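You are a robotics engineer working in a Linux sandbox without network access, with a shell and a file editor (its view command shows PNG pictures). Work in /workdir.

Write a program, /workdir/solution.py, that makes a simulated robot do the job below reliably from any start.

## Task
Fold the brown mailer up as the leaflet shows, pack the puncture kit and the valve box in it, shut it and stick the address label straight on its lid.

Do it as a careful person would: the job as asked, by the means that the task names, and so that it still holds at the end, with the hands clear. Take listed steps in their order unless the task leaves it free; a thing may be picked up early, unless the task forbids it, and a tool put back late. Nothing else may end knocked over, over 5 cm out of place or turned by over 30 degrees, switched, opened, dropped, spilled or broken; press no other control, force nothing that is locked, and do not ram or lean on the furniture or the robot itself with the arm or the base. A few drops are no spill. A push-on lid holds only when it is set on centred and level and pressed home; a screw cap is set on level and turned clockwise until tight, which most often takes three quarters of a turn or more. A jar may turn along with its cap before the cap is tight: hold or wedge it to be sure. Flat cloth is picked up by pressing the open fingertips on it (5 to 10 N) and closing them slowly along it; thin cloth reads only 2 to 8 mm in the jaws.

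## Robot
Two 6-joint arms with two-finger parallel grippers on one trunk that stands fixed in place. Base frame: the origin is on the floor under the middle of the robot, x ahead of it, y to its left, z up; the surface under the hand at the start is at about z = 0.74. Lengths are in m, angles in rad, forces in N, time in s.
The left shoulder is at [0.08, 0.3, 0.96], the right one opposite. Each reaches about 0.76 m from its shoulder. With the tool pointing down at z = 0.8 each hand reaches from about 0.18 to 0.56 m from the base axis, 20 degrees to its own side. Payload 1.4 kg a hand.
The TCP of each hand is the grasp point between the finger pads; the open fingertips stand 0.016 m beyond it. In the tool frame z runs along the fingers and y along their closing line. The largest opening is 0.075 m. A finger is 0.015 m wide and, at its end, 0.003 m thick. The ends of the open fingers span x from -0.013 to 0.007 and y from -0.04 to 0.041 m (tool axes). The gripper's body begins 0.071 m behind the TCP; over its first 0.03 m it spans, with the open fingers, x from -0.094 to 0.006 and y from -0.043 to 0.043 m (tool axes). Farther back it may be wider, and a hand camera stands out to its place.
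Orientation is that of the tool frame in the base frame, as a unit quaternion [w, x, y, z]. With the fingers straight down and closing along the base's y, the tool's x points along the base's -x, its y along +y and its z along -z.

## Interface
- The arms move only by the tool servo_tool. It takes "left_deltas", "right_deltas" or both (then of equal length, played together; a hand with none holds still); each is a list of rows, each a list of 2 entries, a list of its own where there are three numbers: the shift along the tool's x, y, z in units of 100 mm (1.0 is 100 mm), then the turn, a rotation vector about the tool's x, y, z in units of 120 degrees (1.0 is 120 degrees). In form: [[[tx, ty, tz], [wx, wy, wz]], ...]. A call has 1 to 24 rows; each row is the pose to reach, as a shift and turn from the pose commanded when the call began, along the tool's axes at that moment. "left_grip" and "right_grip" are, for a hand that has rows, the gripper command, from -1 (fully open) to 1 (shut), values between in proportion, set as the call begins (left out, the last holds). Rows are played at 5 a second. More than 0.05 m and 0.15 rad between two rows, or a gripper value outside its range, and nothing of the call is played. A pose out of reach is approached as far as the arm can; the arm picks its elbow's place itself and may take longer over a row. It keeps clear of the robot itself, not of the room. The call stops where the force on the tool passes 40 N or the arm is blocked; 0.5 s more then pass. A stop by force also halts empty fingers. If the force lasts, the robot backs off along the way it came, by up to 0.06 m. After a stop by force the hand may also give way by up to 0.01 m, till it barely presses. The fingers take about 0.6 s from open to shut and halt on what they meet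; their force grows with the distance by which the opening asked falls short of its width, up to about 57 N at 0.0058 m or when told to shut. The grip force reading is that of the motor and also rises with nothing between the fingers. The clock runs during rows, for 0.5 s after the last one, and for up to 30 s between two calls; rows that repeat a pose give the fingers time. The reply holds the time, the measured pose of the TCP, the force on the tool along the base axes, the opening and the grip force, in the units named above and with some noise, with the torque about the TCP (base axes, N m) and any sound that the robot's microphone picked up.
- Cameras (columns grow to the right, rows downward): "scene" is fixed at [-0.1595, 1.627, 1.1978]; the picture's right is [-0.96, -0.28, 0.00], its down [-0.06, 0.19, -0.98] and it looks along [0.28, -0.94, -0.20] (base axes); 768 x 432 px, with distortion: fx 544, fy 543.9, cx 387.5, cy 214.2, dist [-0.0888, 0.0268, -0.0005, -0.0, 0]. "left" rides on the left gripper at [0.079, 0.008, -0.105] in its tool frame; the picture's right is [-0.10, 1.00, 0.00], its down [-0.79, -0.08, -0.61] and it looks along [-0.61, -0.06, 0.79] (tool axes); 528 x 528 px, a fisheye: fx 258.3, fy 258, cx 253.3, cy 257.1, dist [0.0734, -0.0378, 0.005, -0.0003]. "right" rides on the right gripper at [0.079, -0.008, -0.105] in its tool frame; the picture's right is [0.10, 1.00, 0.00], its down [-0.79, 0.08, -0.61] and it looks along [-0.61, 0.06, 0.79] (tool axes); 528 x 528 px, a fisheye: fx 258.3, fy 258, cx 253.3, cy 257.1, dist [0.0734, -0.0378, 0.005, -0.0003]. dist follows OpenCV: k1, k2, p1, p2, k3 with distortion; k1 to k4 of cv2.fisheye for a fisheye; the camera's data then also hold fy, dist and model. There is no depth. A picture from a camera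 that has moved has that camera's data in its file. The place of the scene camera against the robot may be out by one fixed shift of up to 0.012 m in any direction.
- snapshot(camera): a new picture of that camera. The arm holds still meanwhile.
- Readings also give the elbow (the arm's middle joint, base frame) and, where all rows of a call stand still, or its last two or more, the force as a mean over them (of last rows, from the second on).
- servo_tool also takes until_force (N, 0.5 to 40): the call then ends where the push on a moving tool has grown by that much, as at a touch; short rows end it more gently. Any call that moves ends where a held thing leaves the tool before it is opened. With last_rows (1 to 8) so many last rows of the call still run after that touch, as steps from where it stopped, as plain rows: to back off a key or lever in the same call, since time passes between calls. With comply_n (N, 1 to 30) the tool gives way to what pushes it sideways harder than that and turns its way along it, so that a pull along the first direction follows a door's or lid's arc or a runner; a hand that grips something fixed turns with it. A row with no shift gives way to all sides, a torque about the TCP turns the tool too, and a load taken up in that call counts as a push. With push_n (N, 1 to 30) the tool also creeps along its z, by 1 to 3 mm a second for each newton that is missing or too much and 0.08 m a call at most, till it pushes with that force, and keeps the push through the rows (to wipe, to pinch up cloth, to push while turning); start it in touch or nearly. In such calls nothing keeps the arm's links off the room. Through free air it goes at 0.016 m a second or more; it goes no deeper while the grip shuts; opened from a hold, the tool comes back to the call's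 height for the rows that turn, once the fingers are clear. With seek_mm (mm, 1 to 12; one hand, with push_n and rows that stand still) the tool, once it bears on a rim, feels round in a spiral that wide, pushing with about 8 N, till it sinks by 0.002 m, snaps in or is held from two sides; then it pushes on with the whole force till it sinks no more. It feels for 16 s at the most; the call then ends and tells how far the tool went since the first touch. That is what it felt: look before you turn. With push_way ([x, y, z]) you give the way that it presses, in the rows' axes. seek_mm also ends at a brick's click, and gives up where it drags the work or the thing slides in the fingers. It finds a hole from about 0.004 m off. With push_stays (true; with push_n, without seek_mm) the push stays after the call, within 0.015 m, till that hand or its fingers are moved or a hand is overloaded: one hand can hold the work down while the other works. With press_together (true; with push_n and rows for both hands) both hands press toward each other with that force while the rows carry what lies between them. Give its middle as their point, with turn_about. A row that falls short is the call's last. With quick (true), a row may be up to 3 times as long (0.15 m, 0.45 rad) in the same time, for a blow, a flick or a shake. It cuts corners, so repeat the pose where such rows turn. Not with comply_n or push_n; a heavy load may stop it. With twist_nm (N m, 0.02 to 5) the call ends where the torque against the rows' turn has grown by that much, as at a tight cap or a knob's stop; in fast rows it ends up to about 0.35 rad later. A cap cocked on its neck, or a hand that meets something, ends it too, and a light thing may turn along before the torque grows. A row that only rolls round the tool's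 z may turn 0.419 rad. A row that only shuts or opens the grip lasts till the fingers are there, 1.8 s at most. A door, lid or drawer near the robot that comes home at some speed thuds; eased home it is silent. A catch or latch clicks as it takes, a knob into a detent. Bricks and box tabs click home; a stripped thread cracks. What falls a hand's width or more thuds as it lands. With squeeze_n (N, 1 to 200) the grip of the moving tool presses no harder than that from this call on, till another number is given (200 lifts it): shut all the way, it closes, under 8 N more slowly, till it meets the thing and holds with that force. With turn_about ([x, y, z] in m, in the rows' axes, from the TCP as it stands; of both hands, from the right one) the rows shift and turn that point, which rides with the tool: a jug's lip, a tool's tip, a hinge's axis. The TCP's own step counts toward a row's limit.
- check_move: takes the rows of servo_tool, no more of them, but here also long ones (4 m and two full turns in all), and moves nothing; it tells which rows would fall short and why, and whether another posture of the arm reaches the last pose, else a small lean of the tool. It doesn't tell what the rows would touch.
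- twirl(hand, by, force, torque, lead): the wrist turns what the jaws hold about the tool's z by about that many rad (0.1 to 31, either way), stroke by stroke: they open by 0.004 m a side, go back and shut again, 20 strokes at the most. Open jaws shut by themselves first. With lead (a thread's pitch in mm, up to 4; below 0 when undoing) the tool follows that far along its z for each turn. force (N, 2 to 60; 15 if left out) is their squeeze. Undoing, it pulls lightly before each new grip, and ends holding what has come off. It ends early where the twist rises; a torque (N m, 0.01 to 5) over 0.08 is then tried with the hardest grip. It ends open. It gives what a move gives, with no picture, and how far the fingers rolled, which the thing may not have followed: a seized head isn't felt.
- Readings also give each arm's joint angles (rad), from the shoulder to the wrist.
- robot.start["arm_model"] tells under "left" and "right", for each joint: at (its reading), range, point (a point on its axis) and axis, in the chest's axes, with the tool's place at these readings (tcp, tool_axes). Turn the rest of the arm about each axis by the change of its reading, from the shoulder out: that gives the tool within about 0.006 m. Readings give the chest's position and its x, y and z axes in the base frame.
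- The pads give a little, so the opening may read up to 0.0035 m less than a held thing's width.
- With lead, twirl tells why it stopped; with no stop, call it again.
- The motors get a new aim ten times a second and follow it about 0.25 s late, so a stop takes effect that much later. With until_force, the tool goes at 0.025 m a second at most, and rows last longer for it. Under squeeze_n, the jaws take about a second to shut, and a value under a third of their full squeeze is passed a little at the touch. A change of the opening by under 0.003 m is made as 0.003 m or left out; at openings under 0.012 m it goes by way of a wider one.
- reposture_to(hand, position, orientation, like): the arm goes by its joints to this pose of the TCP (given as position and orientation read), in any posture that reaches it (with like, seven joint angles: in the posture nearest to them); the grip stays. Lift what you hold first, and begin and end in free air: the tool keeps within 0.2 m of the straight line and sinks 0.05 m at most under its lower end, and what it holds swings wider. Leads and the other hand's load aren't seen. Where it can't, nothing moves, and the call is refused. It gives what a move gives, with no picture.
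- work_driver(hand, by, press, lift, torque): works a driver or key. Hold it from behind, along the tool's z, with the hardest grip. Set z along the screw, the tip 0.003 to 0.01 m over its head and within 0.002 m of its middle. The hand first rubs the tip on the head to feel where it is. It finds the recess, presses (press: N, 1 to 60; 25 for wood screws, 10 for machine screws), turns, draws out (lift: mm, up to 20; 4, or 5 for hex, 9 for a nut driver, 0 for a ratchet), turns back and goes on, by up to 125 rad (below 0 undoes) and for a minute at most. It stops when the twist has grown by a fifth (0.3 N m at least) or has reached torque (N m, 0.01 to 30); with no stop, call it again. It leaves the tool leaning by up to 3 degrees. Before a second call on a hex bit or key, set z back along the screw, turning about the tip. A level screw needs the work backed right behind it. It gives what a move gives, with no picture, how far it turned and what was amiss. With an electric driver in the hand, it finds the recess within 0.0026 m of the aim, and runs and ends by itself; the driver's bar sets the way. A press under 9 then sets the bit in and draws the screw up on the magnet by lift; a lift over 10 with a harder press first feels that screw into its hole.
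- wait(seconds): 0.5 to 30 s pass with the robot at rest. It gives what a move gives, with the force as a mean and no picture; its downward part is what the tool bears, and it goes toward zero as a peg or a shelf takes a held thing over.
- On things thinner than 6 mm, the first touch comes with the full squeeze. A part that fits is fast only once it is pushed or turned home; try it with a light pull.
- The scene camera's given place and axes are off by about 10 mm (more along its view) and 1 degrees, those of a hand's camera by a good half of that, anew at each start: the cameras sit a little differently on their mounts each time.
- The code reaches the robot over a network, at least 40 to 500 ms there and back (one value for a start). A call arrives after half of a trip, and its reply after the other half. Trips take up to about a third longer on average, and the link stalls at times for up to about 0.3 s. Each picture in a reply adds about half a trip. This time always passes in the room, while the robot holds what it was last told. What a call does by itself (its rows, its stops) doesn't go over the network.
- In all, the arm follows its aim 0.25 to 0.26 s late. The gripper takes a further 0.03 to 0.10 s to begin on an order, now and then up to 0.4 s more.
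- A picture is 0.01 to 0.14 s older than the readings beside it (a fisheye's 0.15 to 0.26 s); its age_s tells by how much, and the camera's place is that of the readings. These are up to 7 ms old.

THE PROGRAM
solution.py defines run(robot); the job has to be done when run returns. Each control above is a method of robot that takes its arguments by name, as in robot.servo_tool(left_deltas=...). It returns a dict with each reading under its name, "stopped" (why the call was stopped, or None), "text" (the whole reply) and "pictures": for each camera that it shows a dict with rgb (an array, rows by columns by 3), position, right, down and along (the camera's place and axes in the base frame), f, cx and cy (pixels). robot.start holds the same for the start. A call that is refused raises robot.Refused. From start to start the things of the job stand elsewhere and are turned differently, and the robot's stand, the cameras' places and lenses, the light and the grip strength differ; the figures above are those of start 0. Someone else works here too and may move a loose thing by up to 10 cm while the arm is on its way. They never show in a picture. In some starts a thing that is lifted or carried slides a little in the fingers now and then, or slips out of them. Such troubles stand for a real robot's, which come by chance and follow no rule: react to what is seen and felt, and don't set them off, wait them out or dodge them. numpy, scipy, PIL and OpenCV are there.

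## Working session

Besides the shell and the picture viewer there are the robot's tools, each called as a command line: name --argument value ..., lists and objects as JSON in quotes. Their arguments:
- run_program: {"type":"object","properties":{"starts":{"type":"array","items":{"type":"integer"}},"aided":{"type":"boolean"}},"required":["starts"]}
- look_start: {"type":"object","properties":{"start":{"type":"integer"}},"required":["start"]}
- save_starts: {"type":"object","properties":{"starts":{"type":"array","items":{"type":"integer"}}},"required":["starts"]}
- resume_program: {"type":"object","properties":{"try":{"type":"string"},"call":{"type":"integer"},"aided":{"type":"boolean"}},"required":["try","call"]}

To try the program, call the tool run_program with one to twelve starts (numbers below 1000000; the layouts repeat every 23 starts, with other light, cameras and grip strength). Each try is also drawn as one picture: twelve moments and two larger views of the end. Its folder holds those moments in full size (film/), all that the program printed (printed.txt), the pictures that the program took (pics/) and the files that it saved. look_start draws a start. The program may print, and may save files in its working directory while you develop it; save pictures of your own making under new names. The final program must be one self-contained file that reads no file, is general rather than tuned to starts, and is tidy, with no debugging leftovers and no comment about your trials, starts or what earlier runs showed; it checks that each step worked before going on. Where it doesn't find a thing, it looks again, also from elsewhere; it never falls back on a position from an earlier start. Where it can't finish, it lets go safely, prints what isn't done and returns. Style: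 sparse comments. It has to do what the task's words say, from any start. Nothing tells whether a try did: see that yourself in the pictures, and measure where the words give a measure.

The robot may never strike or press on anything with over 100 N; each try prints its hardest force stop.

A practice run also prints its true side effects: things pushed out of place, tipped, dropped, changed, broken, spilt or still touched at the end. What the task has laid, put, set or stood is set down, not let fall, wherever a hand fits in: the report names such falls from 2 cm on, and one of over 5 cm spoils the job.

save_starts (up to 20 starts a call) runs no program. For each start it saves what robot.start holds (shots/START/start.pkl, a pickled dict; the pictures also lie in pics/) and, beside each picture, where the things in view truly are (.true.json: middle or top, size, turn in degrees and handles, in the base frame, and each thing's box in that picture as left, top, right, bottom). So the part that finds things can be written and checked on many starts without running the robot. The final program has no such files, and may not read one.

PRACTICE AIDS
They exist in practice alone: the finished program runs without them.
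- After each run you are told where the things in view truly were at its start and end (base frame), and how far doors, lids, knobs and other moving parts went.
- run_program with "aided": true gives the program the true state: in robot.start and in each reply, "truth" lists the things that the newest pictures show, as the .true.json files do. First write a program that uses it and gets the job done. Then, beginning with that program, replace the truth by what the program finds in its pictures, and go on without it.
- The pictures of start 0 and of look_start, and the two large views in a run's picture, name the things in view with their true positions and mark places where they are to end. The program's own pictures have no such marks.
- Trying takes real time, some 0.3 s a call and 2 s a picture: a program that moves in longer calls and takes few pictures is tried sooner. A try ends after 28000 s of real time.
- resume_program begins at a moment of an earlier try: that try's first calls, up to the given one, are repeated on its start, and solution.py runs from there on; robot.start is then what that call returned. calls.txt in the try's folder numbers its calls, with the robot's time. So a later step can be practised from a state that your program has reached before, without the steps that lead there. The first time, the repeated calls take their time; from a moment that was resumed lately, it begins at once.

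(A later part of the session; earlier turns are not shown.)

```bash
cd /workdir/dev && cat p2_eyes.py
```

```text
# ---------------------------------------------------------------- cameras

class View:
    """A hand camera's picture, with its fisheye model and pose."""

    def __init__(self, picture, white=np.ones(3)):
        self.p = np.array(picture["position"], float)
        self.R = Rotation.from_matrix(np.array([picture[k] for k in ("right", "down", "along")]).T).as_matrix()
        self.f, self.c = vec(picture["f"], picture["fy"]), vec(picture["cx"], picture["cy"])
        self.k, self.white = np.array(picture["dist"], float), white
        self.rgb = cv2.GaussianBlur(np.asarray(picture["rgb"], np.float32), (0, 0), 0.7) / np.float32(white)
        self.clear = np.uint8(norm((np.indices(self.rgb.shape[:2])[::-1].transpose(1, 2, 0) - self.c) / self.f) < 1.13)
        self.backdrop = np.ones_like(self.clear)

    @cached_property
    def light(self):
        return self.rgb.mean(2)

    @cached_property
    def brown(self):
        return self.rgb[..., 0] - self.rgb[..., 2]

    @cached_property
    def headroom(self):
        """How much redder than blue card would show there; glare leaves little."""
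        return np.clip(np.log((255 / self.white[0] + 8) / (self.rgb[..., 2] + 8)), 0.1, 0.45)

    @cached_property
    def card(self):
        """About 1 on card and 0 on the table."""
        return np.clip(np.log((self.rgb[..., 0] + 8) / (self.rgb[..., 2] + 8)) / self.headroom, 0, 1)

    @cached_property
    def red(self):
        """Above 0 on red, below 0 on green, about 0 on card and table."""
        return self.rgb @ np.float32([1, -2, 1]) / (self.light + 15)

    @cached_property
    def glow(self):
        return np.log(self.light + 30)

    @cached_property
    def votes(self):
        """At half size: how much each pixel speaks for or against the mailer's covering it."""
        vote = np.clip(4 * self.card - 2, -1, self.backdrop) * np.clip(8 * self.headroom - 0.8, 0, 1)
        return np.float32(vote * self.clear * (np.abs(self.red) < 0.4))[::2, ::2].copy()

    def table_colour(self):
        pixels = self.project(vec(*product(np.arange(0.3, 0.65, 0.01), np.arange(-0.45, 0.45, 0.01), [TABLE])))
        colours = self.rgb[tuple(np.int32(pixels[self.inside(pixels)]).T[::-1])]
        colours = colours[(colours.min(1) > 60) & (colours.max(1) < 240)]
        tint = colours[:, 0] / colours[:, 2]
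        grey = np.median(colours[np.abs(tint - np.percentile(tint, 20, method="lower")) < 0.06], 0)
        return grey / grey.mean()

    def stretch(self, angle):
        s = angle * angle
        return 1 + s * (self.k[0] + s * (self.k[1] + s * (self.k[2] + s * self.k[3])))

    def project(self, points):
        X = (points - self.p) @ self.R
        r = np.maximum(np.hypot(X[..., 0], X[..., 1]), 1e-12)
        angle = np.minimum(np.arctan2(r, X[..., 2]), 1.7)
        return X[..., :2] * (angle * self.stretch(angle) / r)[..., None] * self.f + self.c

    def rays(self, pixels):
        m = (pixels - self.c) / self.f
        d = np.maximum(norm(m), 1e-9)
        angle = d
        for _ in range(6):
            angle = d / self.stretch(angle)
        return np.concatenate([m * (np.sin(angle) / d)[..., None], np.cos(angle)[..., None]], -1) @ self.R.T

    def on_level(self, pixels, z):
        d = self.rays(pixels)
        return self.p + d * ((z - self.p[2]) / np.minimum(d[..., 2], -1e-3))[..., None]

    def inside(self, pixels):
        """Whether the pixels show the room, not the robot's own arms or the lens's rim."""
        return self.sample(self.clear, pixels) > 0

    def slope(self, points, normal):
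        """By how many pixels the points move along the normals for each metre that they move."""
        return np.stack([((self.project(points + d) - self.project(points)) * normal).sum(1) for d in np.eye(3) * 1e-5], 1) / 1e-5

    def paint(self, mask, points):
        """Clear the mask where a convex thing with these points shows."""
        points = points[unit(points - self.p) @ self.R[:, 2] > 0.1]
        if len(points) > 2:
            cv2.fillConvexPoly(mask, cv2.convexHull(np.int32(self.project(points).round())), 0)

    def blot(self, centres, radii):
        """Mark what these balls hide."""
        for centre, radius in zip(centres, radii):
            ray = unit(centre - self.p)
            across = unit(np.cross(ray, self.R[:, 0] + 0.01))
            self.paint(self.clear, centre + radius * polar(np.arange(0, 360, 22.5)).T @ [across, np.cross(ray, across)])

    def sample(self, image, pixels):
        return map_coordinates(image, [pixels[..., 1], pixels[..., 0]], order=1)


# ---------------------------------------------------------------- the mailer's shape

CARD, TOP = 3.0, 58.0


def blank_panels():
    """name: (parent, point on the crease, its axis, outline), in mm on the flat blank."""
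    def both(half):
        return half + [(-x, y) for x, y in half[::-1]]

    panels = {
        "base": (None, None, None, both([(83.2, -61.5), (83.2, 61.5)])),
        "front": ("base", (0, -61.5), (-1, 0), both([(12, -116.5), (80, -116.5), (80, -61.5)])),
        "back": ("base", (0, 61.5), (1, 0), both([(80, 61.5), (80, 116.5)])),
        "lid": ("back", (0, 116.5), (1, 0), both([(72.5, 116.5), (72.5, 236.2)])),
        "tuck": ("lid", (0, 236.2), (1, 0), both([(68, 236.2), (68, 266), (62.3, 278.4), (50, 283.8)])),
    }
    ear = [(80, 64), (136.7, 64), (136.7, 100.5), (111, 112.8), (80, 114.8)]
    sides = {
        "front_ear": ("front", 80, [(x, -y) for x, y in ear[::-1]]),
        "back_ear": ("back", 80, ear),
        "outer": ("base", 83.2, [(83.2, -61.5), (138.3, -61.5), (138.3, 61.5), (83.2, 61.5)]),
        "top": ("outer", 138.3, [(138.3, -59.5), (145.1, -59.2), (145.1, 59.2), (138.3, 59.5)]),
        "inner": ("top", 145.1, [(145.1, -59.2), (198.6, -56.5), (198.6, 56.5), (145.1, 59.2)]),
        "wing": ("lid", 72, [(72, 120), (82, 124), (94, 132.3), (106.8, 149), (117.8, 170), (118, 213), (72, 229.3)]),
    }
    for s, end in ((1, "_r"), (-1, "_l")):
        for name, (parent, x, outline) in sides.items():
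            panels[name + end] = (parent + end * (parent in sides), (s * x, 0), (0, -s),
                                  [(s * x, y) for x, y in outline[::s]])
    return panels


PANELS = blank_panels()
NAMES = list(PANELS)
# The state is x, y, yaw, the crease angles, and how far the whole is rocked about the back crease.
INDEX = {name: k for k, name in enumerate(NAMES + ["rock"])}
STATE = 2 + len(INDEX)
PARENT = [INDEX.get(PANELS[name][0]) for name in NAMES]
OUTLINES = [np.array(PANELS[name][3]) * MM for name in NAMES]
MOVES_WITH = np.eye(len(NAMES), dtype=bool)
for _k, _parent in enumerate(PARENT[1:], 1):
    MOVES_WITH[_k] |= MOVES_WITH[_parent]
SLOTS = [vec(x, y, 0) * MM for x in (-77.6, 77.6) for y in (-31.5, 31.5)]


def beyond_outline(k, points):
    along = unit(np.roll(OUTLINES[k], -1, 0) - OUTLINES[k])
    normal = np.c_[along[:, 1], -along[:, 0]]
    return (points @ normal.T - (OUTLINES[k] * normal).sum(1)).max(-1)


def edge_samples():
    """Points along each panel's outline, the outward way at each, and whether the card is cut there."""
    samples = []
    for k, outline in enumerate(OUTLINES):
        joined = [j for j, parent in enumerate(PARENT) if parent == k or j == PARENT[k]]
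        for a, b in zip(outline, np.roll(outline, -1, 0)):
            notch = NAMES[k] == "front" and abs(a[0] + b[0]) < MM and abs(a[0]) < 20 * MM
            count = 0 if notch else int(norm(b - a) / (5 * MM))
            for point in a + (np.arange(count)[:, None] + 0.5) / max(count, 1) * (b - a):
                cut = min(beyond_outline(j, point) for j in joined) > MM
                samples.append((k, [*point, 0], unit(vec(b[1] - a[1], a[0] - b[0], 0)), cut))
    return map(np.array, zip(*samples))


EDGE_PANEL, EDGE_POINT, EDGE_OUT, EDGE_CUT = edge_samples()
CONTOURS = [np.vstack([np.linspace((*a, 0), (*b, 0), int(norm(b - a) / 0.02) + 1, endpoint=False)
                       for a, b in zip(outline, np.roll(outline, -1, 0))]) for outline in OUTLINES]
# Visible edge points; along is a millimetre of the edge in the picture, and plain tells that the table lies behind.
Edges = namedtuple("Edges", "panel points pixels normal along plain")


class Shape:
    """The mailer at a state: a pose for the mid-plane of each panel."""

    def __init__(self, state):
        middle, flat, hinge = vec(*state[:2], TABLE + CARD / 2 * MM), rz(state[2]), vec(*PANELS["back"][1], 0) * MM
        self.R = [flat @ rx(-state[-1])]
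        self.t = [middle + (flat - self.R[0]) @ hinge]
        self.pivot, self.axis = [middle], [UP]
        for k, name in enumerate(NAMES[1:], 1):
            R, t = self.R[PARENT[k]], self.t[PARENT[k]]
            point, axis = vec(*PANELS[name][1], 0) * MM, vec(*PANELS[name][2], 0)
            turned = R @ rot(axis * state[2 + k])
            self.R.append(turned)
            self.t.append(t + R @ point - turned @ point)
            self.pivot.append(t + R @ point)
            self.axis.append(R @ axis)
        self.R, self.t, self.pivot, self.axis = map(np.array, (self.R, self.t, self.pivot, self.axis))

    def at(self, name, x, y, z=0.0):
        return self.t[INDEX[name]] + self.R[INDEX[name]] @ vec(x, y, z) * MM

    def first_hit(self, origin, rays):
        """Distance to, and number of, the first panel on each ray (-1 for none)."""
        best, which = np.full(len(rays), np.inf), np.full(len(rays), -1)
        for k, outline in enumerate(OUTLINES):
            o, d = (origin - self.t[k]) @ self.R[k], rays @ self.R[k]
            reach = -o[2] / np.where(np.abs(d[:, 2]) < 1e-9, 1e-9, d[:, 2])
            hit = o[:2] + reach[:, None] * d[:, :2]
            along = np.roll(outline, -1, 0) - outline
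            normal = np.c_[along[:, 1], -along[:, 0]]
            ok = (reach > 0) & (reach < best) & np.all(hit @ normal.T <= (outline * normal).sum(1) + 1e-12, 1)
            best[ok], which[ok] = reach[ok], k
        return best, which

    @cached_property
    def contours(self):
        return [t + contour @ R.T for R, t, contour in zip(self.R, self.t, CONTOURS)]

    def cover(self, view):
        """The picture's votes for the mailer's lying like this, in square pixels."""
        mask, start = np.zeros(view.votes.shape, np.uint8), 0
        pixels = np.int32(8 * view.project(np.vstack(self.contours)))
        for contour in CONTOURS:
            cv2.fillPoly(mask, [pixels[start:start + len(contour)]], 1, shift=4)
            start += len(contour)
        return 4 * cv2.mean(view.votes, mask)[0] * cv2.countNonZero(mask)

    def edges(self, view, panels=None):
        k = np.arange(len(EDGE_PANEL)) if panels is None else np.flatnonzero(panels[EDGE_PANEL])
        R = self.R[EDGE_PANEL[k]]
        points, out, up = apply(R, EDGE_POINT[k]) + self.t[EDGE_PANEL[k]], apply(R, EDGE_OUT[k]), R[:, :, 2]
        sight, run = unit(points - view.p), np.cross(out, up)
        across = unit(np.cross(run, sight))
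        across *= np.where((across * out).sum(1) < 0, -1, 1)[:, None]
        seen = self.first_hit(view.p, sight)[0] > norm(points - view.p) - 1.5 * MM
        points = points + up * np.sign((across * up).sum(1))[:, None] * CARD / 2 * MM
        pixels = view.project(points)
        along = view.project(points + run * MM) - pixels
        normal = unit(np.c_[along[:, 1], -along[:, 0]])
        normal *= np.sign(((view.project(points + across * MM) - pixels) * normal).sum(1))[:, None]
        i = np.flatnonzero(seen & view.inside(pixels) & (norm(along) > 0.2))
        beside = pixels[i] + vec(2, 7)[:, None, None] * normal[i]
        near, far = self.first_hit(view.p, view.rays(beside.reshape(-1, 2)))[1].reshape(2, -1)
        behind = np.where(near < 0, far, near)
        facing = self.R[behind, :, 2]
        flush = (np.abs((facing * up[i]).sum(1)) > 0.94) & (np.abs(((points[i] - self.t[behind]) * facing).sum(1)) < 8 * MM)
        keep = ((behind < 0) | EDGE_CUT[k[i]] & ~flush) & view.inside(beside[1])
        plain, i = ((behind < 0) & (view.sample(view.backdrop, beside[1]) > 0))[keep], i[keep]
        return Edges(EDGE_PANEL[k[i]], points[i], pixels[i], normal[i], along[i], plain)

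    def motion(self, points, panels):
        """How points on the given panels move with the state."""
        swing = np.cross(self.axis[None], points[:, None] - self.pivot[None])
        return np.concatenate([np.broadcast_to(np.eye(3)[:2], (len(points), 2, 3)), swing * MOVES_WITH[panels][..., None],
                               -swing[:, [INDEX["back"]]]], 1)


# ---------------------------------------------------------------- estimating

CAL = len(CAL_MEAN)
PLAY_SD = vec(1.5, 1.5, 1.5, 2.5, 2.5, 4) * 1e-3
PALM = vec(*product((-94, -40, -3), np.linspace(-43, 43, 7), (-110, -86))) * MM
MATCH = 0.55


def peak(score, steps):
    """Sub-step place and height of each row's maximum."""
    rows, k = np.arange(len(score)), np.clip(score.argmax(1), 1, score.shape[1] - 2)
    a, b, c = score[rows, k - 1], score[rows, k], score[rows, k + 1]
    return steps[k] + (steps[1] - steps[0]) * np.clip((a - c) / np.minimum(2 * (a - 2 * b + c), -1e-6), -1, 1), b


def contrast(view, edges, reach):
    """Steps across each edge, and how plainly an edge shows at each; 1 is just enough."""
    steps = np.arange(-reach - 3, reach + 3.1, 0.5)
    line = edges.pixels[:, None] + edges.normal[:, None] * steps[:, None]
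    brown, card, light = (view.sample(image, line) for image in (view.brown, view.card, view.light))
    onto_table = (card[:, :-12] > 0.6) & (card[:, 12:] < 0.55) & (light[:, 12:] > 0.35 * light[:, :-12])
    glow = view.sample(view.glow, line + vec(-4, -2, 0, 2, 4)[:, None, None, None] * edges.along[:, None]).mean(0)
    return steps[6:-6], np.where(edges.plain[:, None], onto_table * (brown[:, 4:-8] - brown[:, 8:-4]) / 6,
                                 np.abs(glow[:, 4:-8] - glow[:, 8:-4]) * (card[:, :-12] > 0.5) / 0.05)


def likeness(state, views, panels=None):
    """How well the views bear a state out: by the area covered and, for the given panels, by their edges."""
    shape = Shape(state)
    score = -4e5 * (max(TABLE - 4 * MM - np.vstack(shape.contours)[:, 2].min(), 0) + max(norm(state[:2] - (0.42, 0.05)) - 0.4, 0))
    for view in views:
        score += shape.cover(view)
        if panels is not None:
            edges = shape.edges(view, panels)
            score += 30 * norm(edges.along) @ (np.tanh(contrast(view, edges, 1.5)[1].max(1) / 2) - 0.45)
    return score


def best_pose(state, views, shift=0.015, turn=0.1):
    def at(step):
        return np.r_[state[:3] + step * (shift, shift, turn), state[3:]]

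    return at(minimize(lambda step: -likeness(at(step), views), np.zeros(3), method="Nelder-Mead",
                       options=dict(initial_simplex=np.eye(4, 3), xatol=0.1, fatol=np.inf, maxfev=150)).x)


def best_of(states, views, expected):
    """The likeliest of some states that differ in their creases."""
    moving = np.ptp(states, axis=0)[2:] > 0
    panels = MOVES_WITH @ moving[:-1] | moving[-1]
    return max(states, key=lambda state: likeness(state, views, panels) - 400 * np.abs(state - expected)[3:].sum())


class Eyes:
    """One Gaussian belief over the mailer's state and both arms' calibration, refined by every picture."""
    # The state before creases were bent, till their new angles have been seen.
    former = None

    def __init__(self, body):
        self.body = body
        self.x = np.r_[np.zeros(STATE), CAL_MEAN, CAL_MEAN]
        self.P = np.diag(np.r_[np.full(STATE, 1e-4), CAL_SD, CAL_SD] ** 2)
        self.lens = {}
        for arm in body.arms:
            picture = body.robot.start["pictures"][arm.name]
            self.lens[arm] = self.place(arm, View(picture, self.place(arm, View(picture)).table_colour()))

    @property
    def shape(self):
        return Shape(self.x[:STATE])

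    @property
    def shapes(self):
        """The shapes that the mailer may have, the likeliest first."""
        if self.former is None:
            return [self.shape]
        return [Shape(np.r_[self.x[:3], creases]) for creases in np.linspace(self.x[3:STATE], self.former[3:], 3)]

    def cal_slice(self, arm):
        start = STATE + CAL * (arm.side < 0)
        return slice(start, start + CAL)

    def adopt(self, x, P):
        self.x, self.P = x, P
        for arm in self.body.arms:
            self.body.rebase(arm, x[self.cal_slice(arm)].copy())

    def doubt(self, k, sd, value=None):
        self.P[k, :] = self.P[:, k] = 0
        self.P[k, k] = sd ** 2
        if value is not None:
            self.x[k] = value

    def expect(self, sd=8, **angles):
        if self.former is None:
            self.former = self.x[:STATE].copy()
        for name, angle in angles.items():
            self.doubt(2 + INDEX[name], rad(sd), None if angle is None else rad(angle))

    def moved(self, shift=3 * MM, turn=2, pose=(None,) * 3):
        for k, sd in enumerate((shift, shift, rad(turn))):
            self.doubt(k, sd, pose[k])

    def angle(self, name):
        return deg(self.x[2 + INDEX[name]])

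    def view(self, arm, cargo=False):
        """A new picture; what the hands carry is masked out unless that is to be seen."""
        picture = self.body.robot.snapshot(camera=arm.name)["pictures"][arm.name]
        view = self.place(arm, View(picture, self.lens[arm].white))
        for holder in self.body.arms:
            if holder.cargo is not None and not cargo:
                view.paint(view.clear, holder.tip + 1.1 * holder.cargo @ holder.pose[1].T)
        record(self, view, picture)  # DEV
        return view

    def place(self, arm, view):
        """Give a view its true pose, and mask what the arms hide."""
        R = view.R @ arm.mount[1].T
        view.arm, view.way, view.gap, view.load = arm, arm.way.copy(), arm.gap, arm.load
        view.q = inverse(arm.side, view.p - R @ arm.mount[0], R)
        view.p, view.R = self.camera(view, arm.cal, np.zeros(6))
        centres = np.vstack([balls(a.side, inverse(a.side, *a.pose), a.gap) for a in self.body.arms])
        ahead = norm(centres - view.p) > 0.065
        view.blot(centres[ahead], np.tile(RADII, 2)[ahead] + 1.5 * MM)
        view.paint(view.clear, view.p + (PALM - arm.mount[0]) @ arm.mount[1] @ view.R.T)
        return view

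    def camera(self, view, cal, play):
        arm = view.arm
        tip, R = forward(arm.side, view.q + arm.slack(view.q, view.way, cal) - FLEX * view.load + play)
        return tip + R @ (arm.mount[0] + cal[18:21]), R @ rot(cal[21:24]) @ arm.mount[1]

    def camera_motion(self, view):
        """How the camera shifts and turns with the calibration and with the joints' play."""
        points, axes = joint_axes(view.arm.side, view.q)
        joints = np.c_[np.cross(axes, view.p - points), axes].T
        R, none = view.R @ view.arm.mount[1].T, np.zeros((3, 3))
        sag = gravity_torque(view.arm.side, view.q)
        return np.hstack([joints, -joints * sag, -joints * view.way, np.vstack([R, none]), np.vstack([none, R])]), joints

    def loosen(self, name, sd):
        k = 2 + INDEX[name]
        self.P[k, k] = max(self.P[k, k], rad(sd) ** 2)

    def telling(self, view):
        """The information on the state that a picture from there would give."""
        shape = self.shape
        edges = shape.edges(view)
        J = apply(shape.motion(edges.points, edges.panel), view.slope(edges.points, edges.normal))
        J *= (np.where(edges.plain, 0.2, 0.08) / np.maximum(0.7 * norm(edges.along), 1))[:, None]
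        return J.T @ J

    def search(self, views, before, wide=False):
        """Move the belief to the state that the views bear out best, however far off; before is the state that it came from."""
        state = self.x[:STATE].copy()
        loose = [k for k in range(3, STATE) if self.P[k, k] > rad(5) ** 2]
        starts = np.unique([state, before, np.r_[state[:3], before[3:]]], axis=0).tolist()
        if wide:
            starts += [np.r_[state[:3] + (*0.07 * polar(way), rad(turn)), state[3:]] for way in (0, 120, 240) for turn in range(0, 360, 45)]
        state = max((best_pose(np.array(start), views) for start in starts), key=partial(likeness, views=views))
        for spread in (1, 0.25) if loose else ():
            change = np.r_[0, 0, 0, self.x[3:STATE] - before[3:]]
            if spread == 1 and (np.abs(change) > 0.2).sum() > 1:
                state = best_of(np.r_[state[:3], before[3:]] + np.arange(0, 1.25, 0.04)[:, None] * change, views, self.x[:STATE])
            for k in loose:
                span = rad(3) * np.arange(-40, 41) if spread == 1 and (abs(change[k]) > 0.2 or wide or self.P[k, k] > 0.2) else rad(2) * np.arange(-10, 11)
                span = span[(state[k] + span > -0.35) & (state[k] + span < 2.3)]
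                state = best_of(state + span[:, None] * np.eye(STATE)[k], views, self.x[:STATE])
            state = best_pose(state, views, 0.005, 0.03)
        self.moved(8 * MM, 4, state[:3])
        for k in loose:
            self.doubt(k, rad(6), state[k])

    def matches(self, view, shape, reach):
        """Points on the card's edges, each in its panel's axes, and the pixels where the picture has them."""
        edges = shape.edges(view)
        steps, score = contrast(view, edges, reach if reach > 3 else 3)
        offset, height = peak(score * np.exp(-0.5 * (steps / (1.5 * reach)) ** 2), steps)
        found = (height > 1) & (edges.plain | (reach < 7))
        local = apply(shape.R[edges.panel].transpose(0, 2, 1), edges.points - shape.t[edges.panel])
        view.expected = edges.plain.sum()
        return Edges(*(a[found] for a in edges._replace(points=local, pixels=edges.pixels + edges.normal * offset[:, None])))

    def fit(self, views, reaches=(12, 8, 5, 3, 3)):
        """Refine the belief so that the model's edges lie on those in the views, if enough of its outline then does."""
        n = len(self.x)
        prior = np.r_[self.x, np.zeros(6 * len(views))]
        info = np.diag(np.r_[np.zeros(n), np.tile(PLAY_SD ** -2, len(views))])
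        info[:n, :n] = np.linalg.inv(self.P)
        x = prior.copy()

        def place(i, view):
            view.p, view.R = self.camera(view, x[self.cal_slice(view.arm)], x[n + 6 * i:n + 6 * i + 6])

        for reach in reaches:
            shape, found = Shape(x[:STATE]), []
            for i, view in enumerate(views):
                place(i, view)
                found.append(self.matches(view, shape, reach))
            for _ in range(3):
                shape, H, g = Shape(x[:STATE]), info.copy(), info @ (x - prior)
                for i, (view, edges) in enumerate(zip(views, found)):
                    place(i, view)
                    points = apply(shape.R[edges.panel], edges.points) + shape.t[edges.panel]
                    error = ((view.project(points) - edges.pixels) * edges.normal).sum(1)
                    slope = view.slope(points, edges.normal)
                    by_camera = -np.c_[slope, np.cross(points - view.p, slope)]
                    by_cal, by_play = self.camera_motion(view)
                    J = np.zeros((len(points), len(x)))
                    J[:, :STATE] = apply(shape.motion(points, edges.panel), slope)
                    J[:, self.cal_slice(view.arm)] = by_camera @ by_cal
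                    J[:, n + 6 * i:n + 6 * i + 6] = by_camera @ by_play
                    scale = np.hypot(reach / 5, np.where(edges.plain, 0.4, 1) * MM * norm(slope))
                    weight = np.where(edges.plain, 0.25, 0.1) / (scale ** 2 + error ** 2)
                    H += J.T @ (J * weight[:, None])
                    g += J.T @ (weight * error)
                    view.matched = (edges.plain & (np.abs(error) < 2.5 * scale)).sum()
                x -= np.linalg.solve(H, g)
        share = (sum(view.matched for view in views) + 15) / (sum(view.expected for view in views) + 15)
        if share > MATCH:
            self.adopt(x[:n], np.linalg.inv(H)[:n, :n])
        else:
            x = prior
        for i, view in enumerate(views):
            place(i, view)
        return share
```

```bash
cd /workdir/dev && cat p1_arm.py; cat p0_dev.py
```

```text
"""Fold the mailer, pack it, shut it and label it."""
import re
from collections import Counter, namedtuple
from copy import copy
from functools import cached_property, partial
from heapq import heappop, heappush
from itertools import product

import cv2
import numpy as np
from scipy.ndimage import map_coordinates
from scipy.optimize import minimize
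from scipy.sparse import coo_matrix
from scipy.sparse.csgraph import dijkstra
from scipy.spatial.transform import Rotation

MM = 1e-3
TABLE = 0.74
HANDS = ("left", "right")
UP = np.array([0.0, 0.0, 1.0])
DOWN = np.diag([-1.0, 1.0, -1.0])
SLACK = np.zeros((2, 3))


class Snag(Exception):
    """A move didn't go as planned."""


class Moved(Snag):
    """A thing is no longer where the plan had it."""


class Missing(Snag):
    """A thing has to be looked for."""


class GiveUp(Exception):
    """The job can't be finished."""


def vec(*a):
    return np.array(a, float)


def norm(v):
    return np.linalg.norm(v, axis=-1)


def unit(v):
    return v / np.maximum(norm(v), 1e-12)[..., None]


def about(k, angle):
    """Rotation matrices about axis k, for one angle or an array of them."""
    i, j = (k + 1) % 3, (k + 2) % 3
    R = np.zeros(np.shape(angle) + (3, 3))
    R[..., k, k] = 1
    R[..., i, i] = R[..., j, j] = np.cos(angle)
    R[..., j, i] = np.sin(angle)
    R[..., i, j] = -R[..., j, i]
    return R


rx, ry, rz = (partial(about, k) for k in range(3))


def apply(R, v):
    return (R @ v[..., None])[..., 0]


def rot(w):
    return cv2.Rodrigues(np.asarray(w, float))[0]


def rotvec(R):
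    return Rotation.from_matrix(R).as_rotvec()


rad, deg = np.radians, np.degrees


def polar(angle):
    return vec(np.cos(rad(angle)), np.sin(rad(angle)))


def wrench(force, at=(0, 0, 0)):
    """A force, and its torque about the point from which at is measured."""
    return np.array([force, np.cross(at, force)], float)


def tool(heading=0.0, pitch=0.0, lean=0.0):
    """Fingers down, the gripper's bulge toward heading; pitch swings the fingertips that way, lean to its left."""
    return rz(rad(heading)) @ rx(rad(lean)) @ ry(-rad(pitch)) @ DOWN


# ---------------------------------------------------------------- arms

UPPER, FORE, BEND, WRIST = 0.264, 0.25224, 0.24017, 0.0739
TIP = vec(0, 0, 0.016)
HAND = vec(0.044, 0, 0.1666) + TIP
LOW = vec(-2.58, -1.535, 0.035, -1.535, 0.035, -2.059)
HIGH = vec(3.02, 2.059, 3.054, 1.535, 3.106, 2.059)
STIFFNESS = vec(80, 80, 80, 14, 20, 10)
# The give beyond the motors, which the readings don't show.
FLEX = vec(1.3, 1.3, 2, 13, 15, 10) * 1e-3
FRICTION = vec(4.2, 12, 10, 6.5, 5.5, 6) * 1e-3
# Per arm: joint offsets, sag, backlash, camera shift, camera turn.
CAL_MEAN = np.r_[np.zeros(6), FLEX, 3e-3, 1e-3, 1e-3, 3e-3, 2e-3, 7e-3, np.zeros(6)]
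CAL_SD = np.r_[[0.03] * 6, 1e-5, 1e-3, 2e-3, 8e-3, 0.01, 6e-3, [2e-3] * 5, 3e-3, [3.5e-3] * 3, [7e-3] * 3]


def foot(side):
    return vec(0.06, 0.3 * side, 0.96)


def chain(side, q):
    """A point on each joint's axis, the axes, and the tool's orientation; side is 1 (left) or -1 (right)."""
    Z = rz(-side * q[..., 0])
    shoulder = foot(side) + 0.02 * Z[..., 0]
    elbow = shoulder + UPPER * (Z @ ry(q[..., 1]))[..., 2]
    knuckle = elbow + FORE * (Z @ ry(q[..., 1] + q[..., 2] - BEND))[..., 2]
    A = Z @ ry(q[..., 1] + q[..., 2] + q[..., 3])
    wrist = knuckle + WRIST * A[..., 2]
    R = A @ rx(-side * (q[..., 4] - np.pi / 2)) @ rz(-side * q[..., 5])
    points = np.stack([shoulder - 0.02 * Z[..., 0], shoulder, elbow, knuckle, wrist, wrist], -2)
    return points, np.stack([-side * Z[..., 2], Z[..., 1], Z[..., 1], Z[..., 1], -side * A[..., 0], -side * R[..., 2]], -2), R


def forward(side, q):
    """Fingertip pose for joint angles q."""
    points, _, R = chain(side, q)
    return points[..., 5, :] + R @ HAND, R


def inverse(side, tip, R):
    """Joint angles for a fingertip pose; the elbow is left straight where it is out of reach."""
    w = tip - R @ HAND - foot(side)
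    heading = np.arctan2(w[..., 1], w[..., 0])
    B = rz(-heading) @ R
    c = np.arctan2(B[..., 0, 2], B[..., 2, 2]) % (2 * np.pi)
    C = ry(-c) @ B
    r, z = norm(w[..., :2]) - 0.02 - WRIST * np.sin(c), w[..., 2] - WRIST * np.cos(c)
    e = np.arccos(np.clip((r * r + z * z - UPPER ** 2 - FORE ** 2) / (2 * UPPER * FORE), -1, 1))
    a = np.arctan2(r, z) - np.arctan2(FORE * np.sin(e), UPPER + FORE * np.cos(e))
    return np.stack([-side * heading, a, e + BEND, c - a - e - BEND,
                     np.pi / 2 - side * np.arctan2(-C[..., 1, 2], C[..., 2, 2]),
                     -side * np.arctan2(-C[..., 0, 1], C[..., 0, 0])], -1)


def leeway(q):
    """How far the joints are from their stops and the elbow from straight, in rad."""
    return np.minimum(np.minimum(q - LOW, HIGH - q).min(-1), (q[..., 2] - BEND) / 4 - 0.02)


def joint_axes(side, q):
    return chain(side, q)[:2]


def jacobian(side, q, point):
    points, axes = joint_axes(side, q)
    return np.cross(axes, point - points).T


def joint_loads(side, q, push):
    points, axes, R = chain(side, q)
    lever = (points[..., 5, :] + R @ HAND)[..., None, :] - points
    return (axes * (np.cross(lever, push[..., :1, :]) + push[..., 1:, :])).sum(-1)


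def gravity_torque(side, q):
    points, axes = joint_axes(side, q)
    tip, R = forward(side, q)
    centres = [(points[k] + points[k + 1]) / 2 for k in (1, 2, 3)] + [points[4], tip + R @ vec(-0.044, 0, -0.126)]
    torque = np.zeros(6)
    for k, (mass, centre) in enumerate(zip((1.47, 0.98, 0.47, 0.4, 0.8), centres)):
        torque[:k + 2] += 9.81 * mass * np.cross(axes, centre - points)[:k + 2, 2]
    return torque


class Arm:
    def __init__(self, name, start):
        self.name, self.side = name, 1 if name == "left" else -1
        self.cal = CAL_MEAN.copy()
        self.way = np.zeros(6)
        self.bias = np.zeros(6)
        self.lead = np.zeros(6)
        self.push, self.load = SLACK, np.zeros(6)
        self.grip, self.adrift, self.cargo = -1.0, False, None
        model, picture = start["arm_model"][name], start["pictures"][name]
        R = Rotation.from_matrix(np.array(model["tool_axes"]).T).as_matrix()
        tip = np.array(model["tcp"]) + vec(0, 0, 0.96) + R @ TIP
        self.command = tip, R
        self.q = inverse(self.side, tip, R)
        self.aim = self.command
        view = View(picture)
        self.mount = R.T @ (view.p - tip), R.T @ view.R
        self.read(start)

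    def read(self, reply):
        q = np.array(reply[self.name + "_joint angles"])[[0, 1, 3, 4, 5, 6]]
        tip, R = forward(self.side, q)
        tcp = tip - R @ TIP
        J = jacobian(self.side, q, tcp)
        q = q + J.T @ np.linalg.solve(J @ J.T + 0.02 * np.eye(3), np.array(reply[self.name + "_position"]) - tcp)
        step = q - self.q
        self.way = np.clip(self.way + np.where(np.abs(step) > 0.0015, step / 0.005, 0), -1, 1)
        self.q = q
        self.gap = reply[self.name + "_finger_gap"]
        self.force = np.array(reply[self.name + "_force"])

    def slack(self, q, way, cal=None):
        """True joint angles less those read."""
        cal = self.cal if cal is None else cal
        return cal[:6] - cal[6:12] * gravity_torque(self.side, q) - cal[12:18] * way

    @property
    def pose(self):
        return forward(self.side, self.q + self.slack(self.q, self.way) - FLEX * self.load)

    @property
    def tip(self):
        return self.pose[0]

    def reaches(self, tip, R, margin=0.1):
        return leeway(inverse(self.side, tip, R)) > margin

    def joints_for(self, tip, R):
        q = inverse(self.side, tip, R)
        if leeway(q) < -0.019:
            raise Snag(f"the {self.name} hand can't reach {np.round(tip, 3)}")
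        return q - self.slack(q, 0)

    def commands(self, poses, pushes):
        """Commanded poses that make the soft, sticky joints follow the given true poses."""
        wanted = [self.joints_for(*self.aim)] + [self.joints_for(*pose) for pose in poses]
        out = []
        for k, (pose, push) in enumerate(zip(poses, pushes), 1):
            self.lead = np.clip(self.lead + (wanted[k] - wanted[k - 1]) / 0.001, -1, 1)
            self.load = joint_loads(self.side, wanted[k], push)
            q = wanted[k] + self.lead * (0.9 * FRICTION + self.cal[12:18]) + self.bias + self.load * (1 / STIFFNESS + FLEX)
            out.append(np.clip(q, LOW + 0.004, HIGH - 0.004))
        self.aim, self.push = poses[-1], pushes[-1]
        return [forward(self.side, q) for q in out]

    def rows(self, commands):
        tip0, R0 = self.command
        tcp0 = tip0 - R0 @ TIP
        return [[list(R0.T @ (tip - R @ TIP - tcp0) / 0.1), list(rotvec(R0.T @ R) / rad(120))] for tip, R in commands]

    def relax(self):
        """Aim at where the hand is."""
        self.push, self.load, self.lead = SLACK, np.zeros(6), np.zeros(6)
        self.aim = self.pose

    def lose_command(self):
        """After a call that was cut short, the command lies about where the arm is."""
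        self.command, self.adrift = forward(self.side, self.q), True

    def shortfall(self, way):
        """The further force along way that would bring the fingertip to its aim."""
        give = ((jacobian(self.side, self.q, self.aim[0]).T @ way) ** 2 / STIFFNESS).sum()
        return (self.aim[0] - self.tip) @ way / give

    def miss(self):
        """Joint angles still to go to the aim."""
        return self.joints_for(*self.aim) + self.cal[12:18] * self.way - self.q


def resample(tracks, speed, rest=1):
    """Equal-length tracks of (tip, R, push) waypoints, cut into rows that ease in and out."""
    spans = np.full(len(tracks[0]) - 1, 1e-3)
    for track in tracks:
        for k, (a, b) in enumerate(zip(track, track[1:])):
            spans[k] = max(spans[k], norm(b[0] - a[0]) / (speed / 5), norm(rotvec(a[1].T @ b[1])) / min(speed + 0.03, 0.11),
                           norm(b[2] - a[2]) @ vec(0.4, 5))
    marks = np.r_[0, np.cumsum(spans)]
    ramp = min(speed / 0.03, marks[-1] ** 0.5)
    count = int(np.ceil(marks[-1] + ramp))
    pace = np.minimum(1, np.minimum(np.arange(count) + 1, count - np.arange(count)) / (ramp + 1))
    along = np.r_[np.cumsum(pace) / pace.sum() * marks[-1], [marks[-1]] * rest]
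    out = []
    for track in tracks:
        rows = []
        for s in along:
            k = min(np.searchsorted(marks, s, side="right") - 1, len(spans) - 1)
            t, a, b = (s - marks[k]) / spans[k], track[k], track[k + 1]
            rows.append((a[0] + t * (b[0] - a[0]), a[1] @ rot(t * rotvec(a[1].T @ b[1])), a[2] + t * (b[2] - a[2])))
        out.append(rows)
    return out


class Body:
    """Both arms, moved in true fingertip poses."""

    def __init__(self, robot):
        self.robot = robot
        self.left, self.right = self.arms = [Arm(name, robot.start) for name in HANDS]
        self.reply, self.clicks = robot.start, 0

    def take(self, reply):
        for arm in self.arms:
            arm.read(reply)
        self.reply = reply
        self.clicks += reply["text"].count("click")

    def play(self, paths, speed=0.12, grips=None, rest=1, **options):
        """paths: arm -> waypoints (tip, R[, push]); a push is the wrench that the fingertip is to exert."""
        arms = list(paths)
        tracks = [[(*arm.aim, arm.push)] + [(w[0], w[1], w[2] if len(w) > 2 else SLACK) for w in paths[arm]]
                  for arm in arms]
        commands = {arm: arm.commands([r[:2] for r in rows], [r[2] for r in rows])
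                    for arm, rows in zip(arms, resample(tracks, speed, rest))}
        for arm, grip in (grips or {}).items():
            arm.grip = float(np.clip(grip, -1, 1))
        return self.send(commands, **options)

    def send(self, commands, again=3, strict=True, **options):
        count = len(next(iter(commands.values())))
        for part in np.array_split(np.arange(count), -(-count // 24)):
            call = dict(options)
            for arm, poses in commands.items():
                call[arm.name + "_deltas"] = arm.rows([poses[k] for k in part])
                call[arm.name + "_grip"] = arm.grip
                arm.command = poses[part[-1]]
            self.take(self.robot.servo_tool(**call))
            trace(self, list(commands))  # DEV
            stopped = self.reply["stopped"]
            row = re.search(r"row (\d+).*left the tool", stopped or "")
            if row and again and all(arm.cargo is None for arm in self.arms):
                return self.send(self.rejoin(commands, part[min(int(row[1]), len(part)) - 1]), again - 1, strict, **options)
            if stopped:
                for arm in self.arms:
                    arm.lose_command()
                    arm.relax()
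                raise Snag(stopped)
            short = re.findall(r"short by ([\d.]+) m and ([\d.]+) rad", self.reply["text"])
            if strict and any(float(shift) > 0.015 or float(turn) > 0.12 for shift, turn in short):
                self.send(self.bridge({arm: forward(arm.side, arm.q) for arm in commands}), strict=False)
                for arm in commands:
                    arm.relax()
                raise Snag("out of reach")

    def bridge(self, goals):
        """Rows that lead each arm's command to its goal."""
        tracks = resample([[(*arm.command, SLACK), (*goal, SLACK)] for arm, goal in goals.items()], 0.06, 0)
        return {arm: [row[:2] for row in rows] for arm, rows in zip(goals, tracks)}

    def rejoin(self, commands, row):
        """A stop has reset both arms' commands: the rows that lead back to them and go on from the given one."""
        rest = {arm: commands[arm][row:] if arm in commands else [arm.command] for arm in self.arms}
        for arm in self.arms:
            arm.lose_command()
        back, count = self.bridge({arm: rows[0] for arm, rows in rest.items()}), max(map(len, rest.values()))
        return {arm: back[arm] + (rest[arm] * count)[:count] for arm in self.arms}

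    def resync(self, arm):
        """In free air: make the robot's commanded pose the one that is reckoned with here."""
        tip, R = arm.command = forward(arm.side, arm.q)
        self.take(self.robot.reposture_to(hand=arm.name, position=list(tip - R @ TIP), like=self.reply[arm.name + "_joint angles"],
                                          orientation=list(np.roll(Rotation.from_matrix(R).as_quat(), 1))))
        arm.aim, arm.bias, arm.adrift = arm.pose, np.zeros(6), False

    def move(self, arm, tip, R=None, push=(0, 0, 0), grip=None, **options):
        R = arm.aim[1] if R is None else R
        return self.play({arm: [(tip, R, wrench(push))]}, grips=None if grip is None else {arm: grip}, **options)

    def shift(self, arm, by, **options):
        return self.move(arm, arm.aim[0] + by, **options)

    def settle(self, *arms, within=2.5 * MM, tries=2):
        """In free air: nudge each joint on through its friction till the fingertip is at its aim."""
        for _ in range(tries):
            commands = {}
            for arm in arms:
                if norm(arm.tip - arm.aim[0]) < within:
                    continue
                miss = arm.miss()
                moving = np.abs(miss) > 0.0012
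                onward = moving & (np.sign(miss) == np.sign(arm.lead))
                arm.bias = np.clip(arm.bias + np.where(onward, 0.8, 0.4 * moving) * miss, -0.012, 0.012)
                arm.lead = np.where(moving, np.sign(miss), arm.lead)
                commands[arm] = arm.commands([arm.aim], [arm.push]) * 2
            if not commands:
                break
            self.send(commands)

    def rebase(self, arm, cal):
        """A new calibration; the aim is renamed so that the arm stays put."""
        q = arm.joints_for(*arm.aim)
        arm.cal = cal
        arm.aim = forward(arm.side, q + arm.slack(q, 0))


# DEV-ONLY helpers
import pickle, time, sys
FRESH = []
np.set_printoptions(precision=1, suppress=True, linewidth=220)
LOG = open("log.txt", "w")
REC = []
TRUTH = {}
CALLS = [0]
def log(*a): print(*a, file=LOG, flush=True)
def trace(body, arms):
    r = body.reply
    sh = E.shape if "E" in globals() else None
    for arm in arms:
        p, R = arm.pose
        RM = rz(E.x[2])
        log(CALLS[0], arm.name[0], RM.T @ (p - [E.x[0], E.x[1], TABLE]) * 1e3, "e", RM.T @ (p - arm.aim[0]) * 1e3, "F", np.round(RM.T @ arm.force), "g %.1f/%.0f" % (arm.gap * 1e3, r[arm.name + "_grasp_force"]), ("w" + str(deg(RM.T @ rotvec(R @ arm.aim[1].T)))) if norm(rotvec(R @ arm.aim[1].T)) > 0.025 else "", angles(r) if arm is arms[-1] else "")
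        REC.append((CALLS[0], arm.name, inverse(arm.side, *arm.command), arm.q.copy(), arm.way.copy(), arm.lead.copy(), arm.push.copy(), arm.force.copy()))
    extra = [l for l in r["text"].split("\n") if not l.startswith(("time_s", "left_", "right_", "chest", "left joints", "stops so far", "right joints", "head pan"))]
    if extra or r["stopped"]: log("   !!", r["stopped"], extra)
TNAME = {"front wall": "front", "back wall": "back", "lid": "lid", "tuck flap": "tuck"}
for s_, e_ in (("right", "_r"), ("left", "_l")):
    for a_, b_ in (("front ear", "front_ear"), ("back ear", "back_ear"), ("outer wall", "outer"), ("wall top", "top"), ("inner wall", "inner"), ("lid wing", "wing")): TNAME[s_ + " " + a_] = b_ + e_
LASTT = {}
def angles(r):
    out = []
    for t in r.get("truth") or []:
        if t["name"][13:] in TNAME:
            k, v = TNAME[t["name"][13:]], round(t["now"])
            if abs(LASTT.get(k, 0) - v) >= 1: out.append(f"{k}={v}"); LASTT[k] = v
        elif t["name"] in ("brown mailer", "puncture kit", "valve box", "address label"):
            v = (round(t["centre"][0] * 1e3), round(t["centre"][1] * 1e3), round(t["centre"][2] * 1e3), round(t["yaw"]), t["tilt"])
            if LASTT.get(t["name"]) != v: out.append(f"{t['name'].split()[-1]}={v}"); LASTT[t["name"]] = v
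    return " ".join(out)
class Spy:
    def __init__(s, robot):
        s.robot = robot; s.start = robot.start; s.Refused = robot.Refused; s.note(robot.start)
    def note(s, r):
        FRESH.clear()
        for t in r.get("truth") or []:
            k = TNAME.get(t["name"][13:], t["name"]) if t["name"].startswith("brown") else t["name"]; TRUTH[k] = t; FRESH.append(k)
    def __getattr__(s, name):
        def call(**kw):
            r = getattr(s.robot, name)(**kw); CALLS[0] += 1; s.note(r)
            if name == "snapshot":
                log(CALLS[0], "snap", kw["camera"], angles(r))
            return r
        return call
def true_pose():
    t = TRUTH["brown mailer"]; return vec(t["centre"][0], t["centre"][1], rad(t["yaw"]))
```

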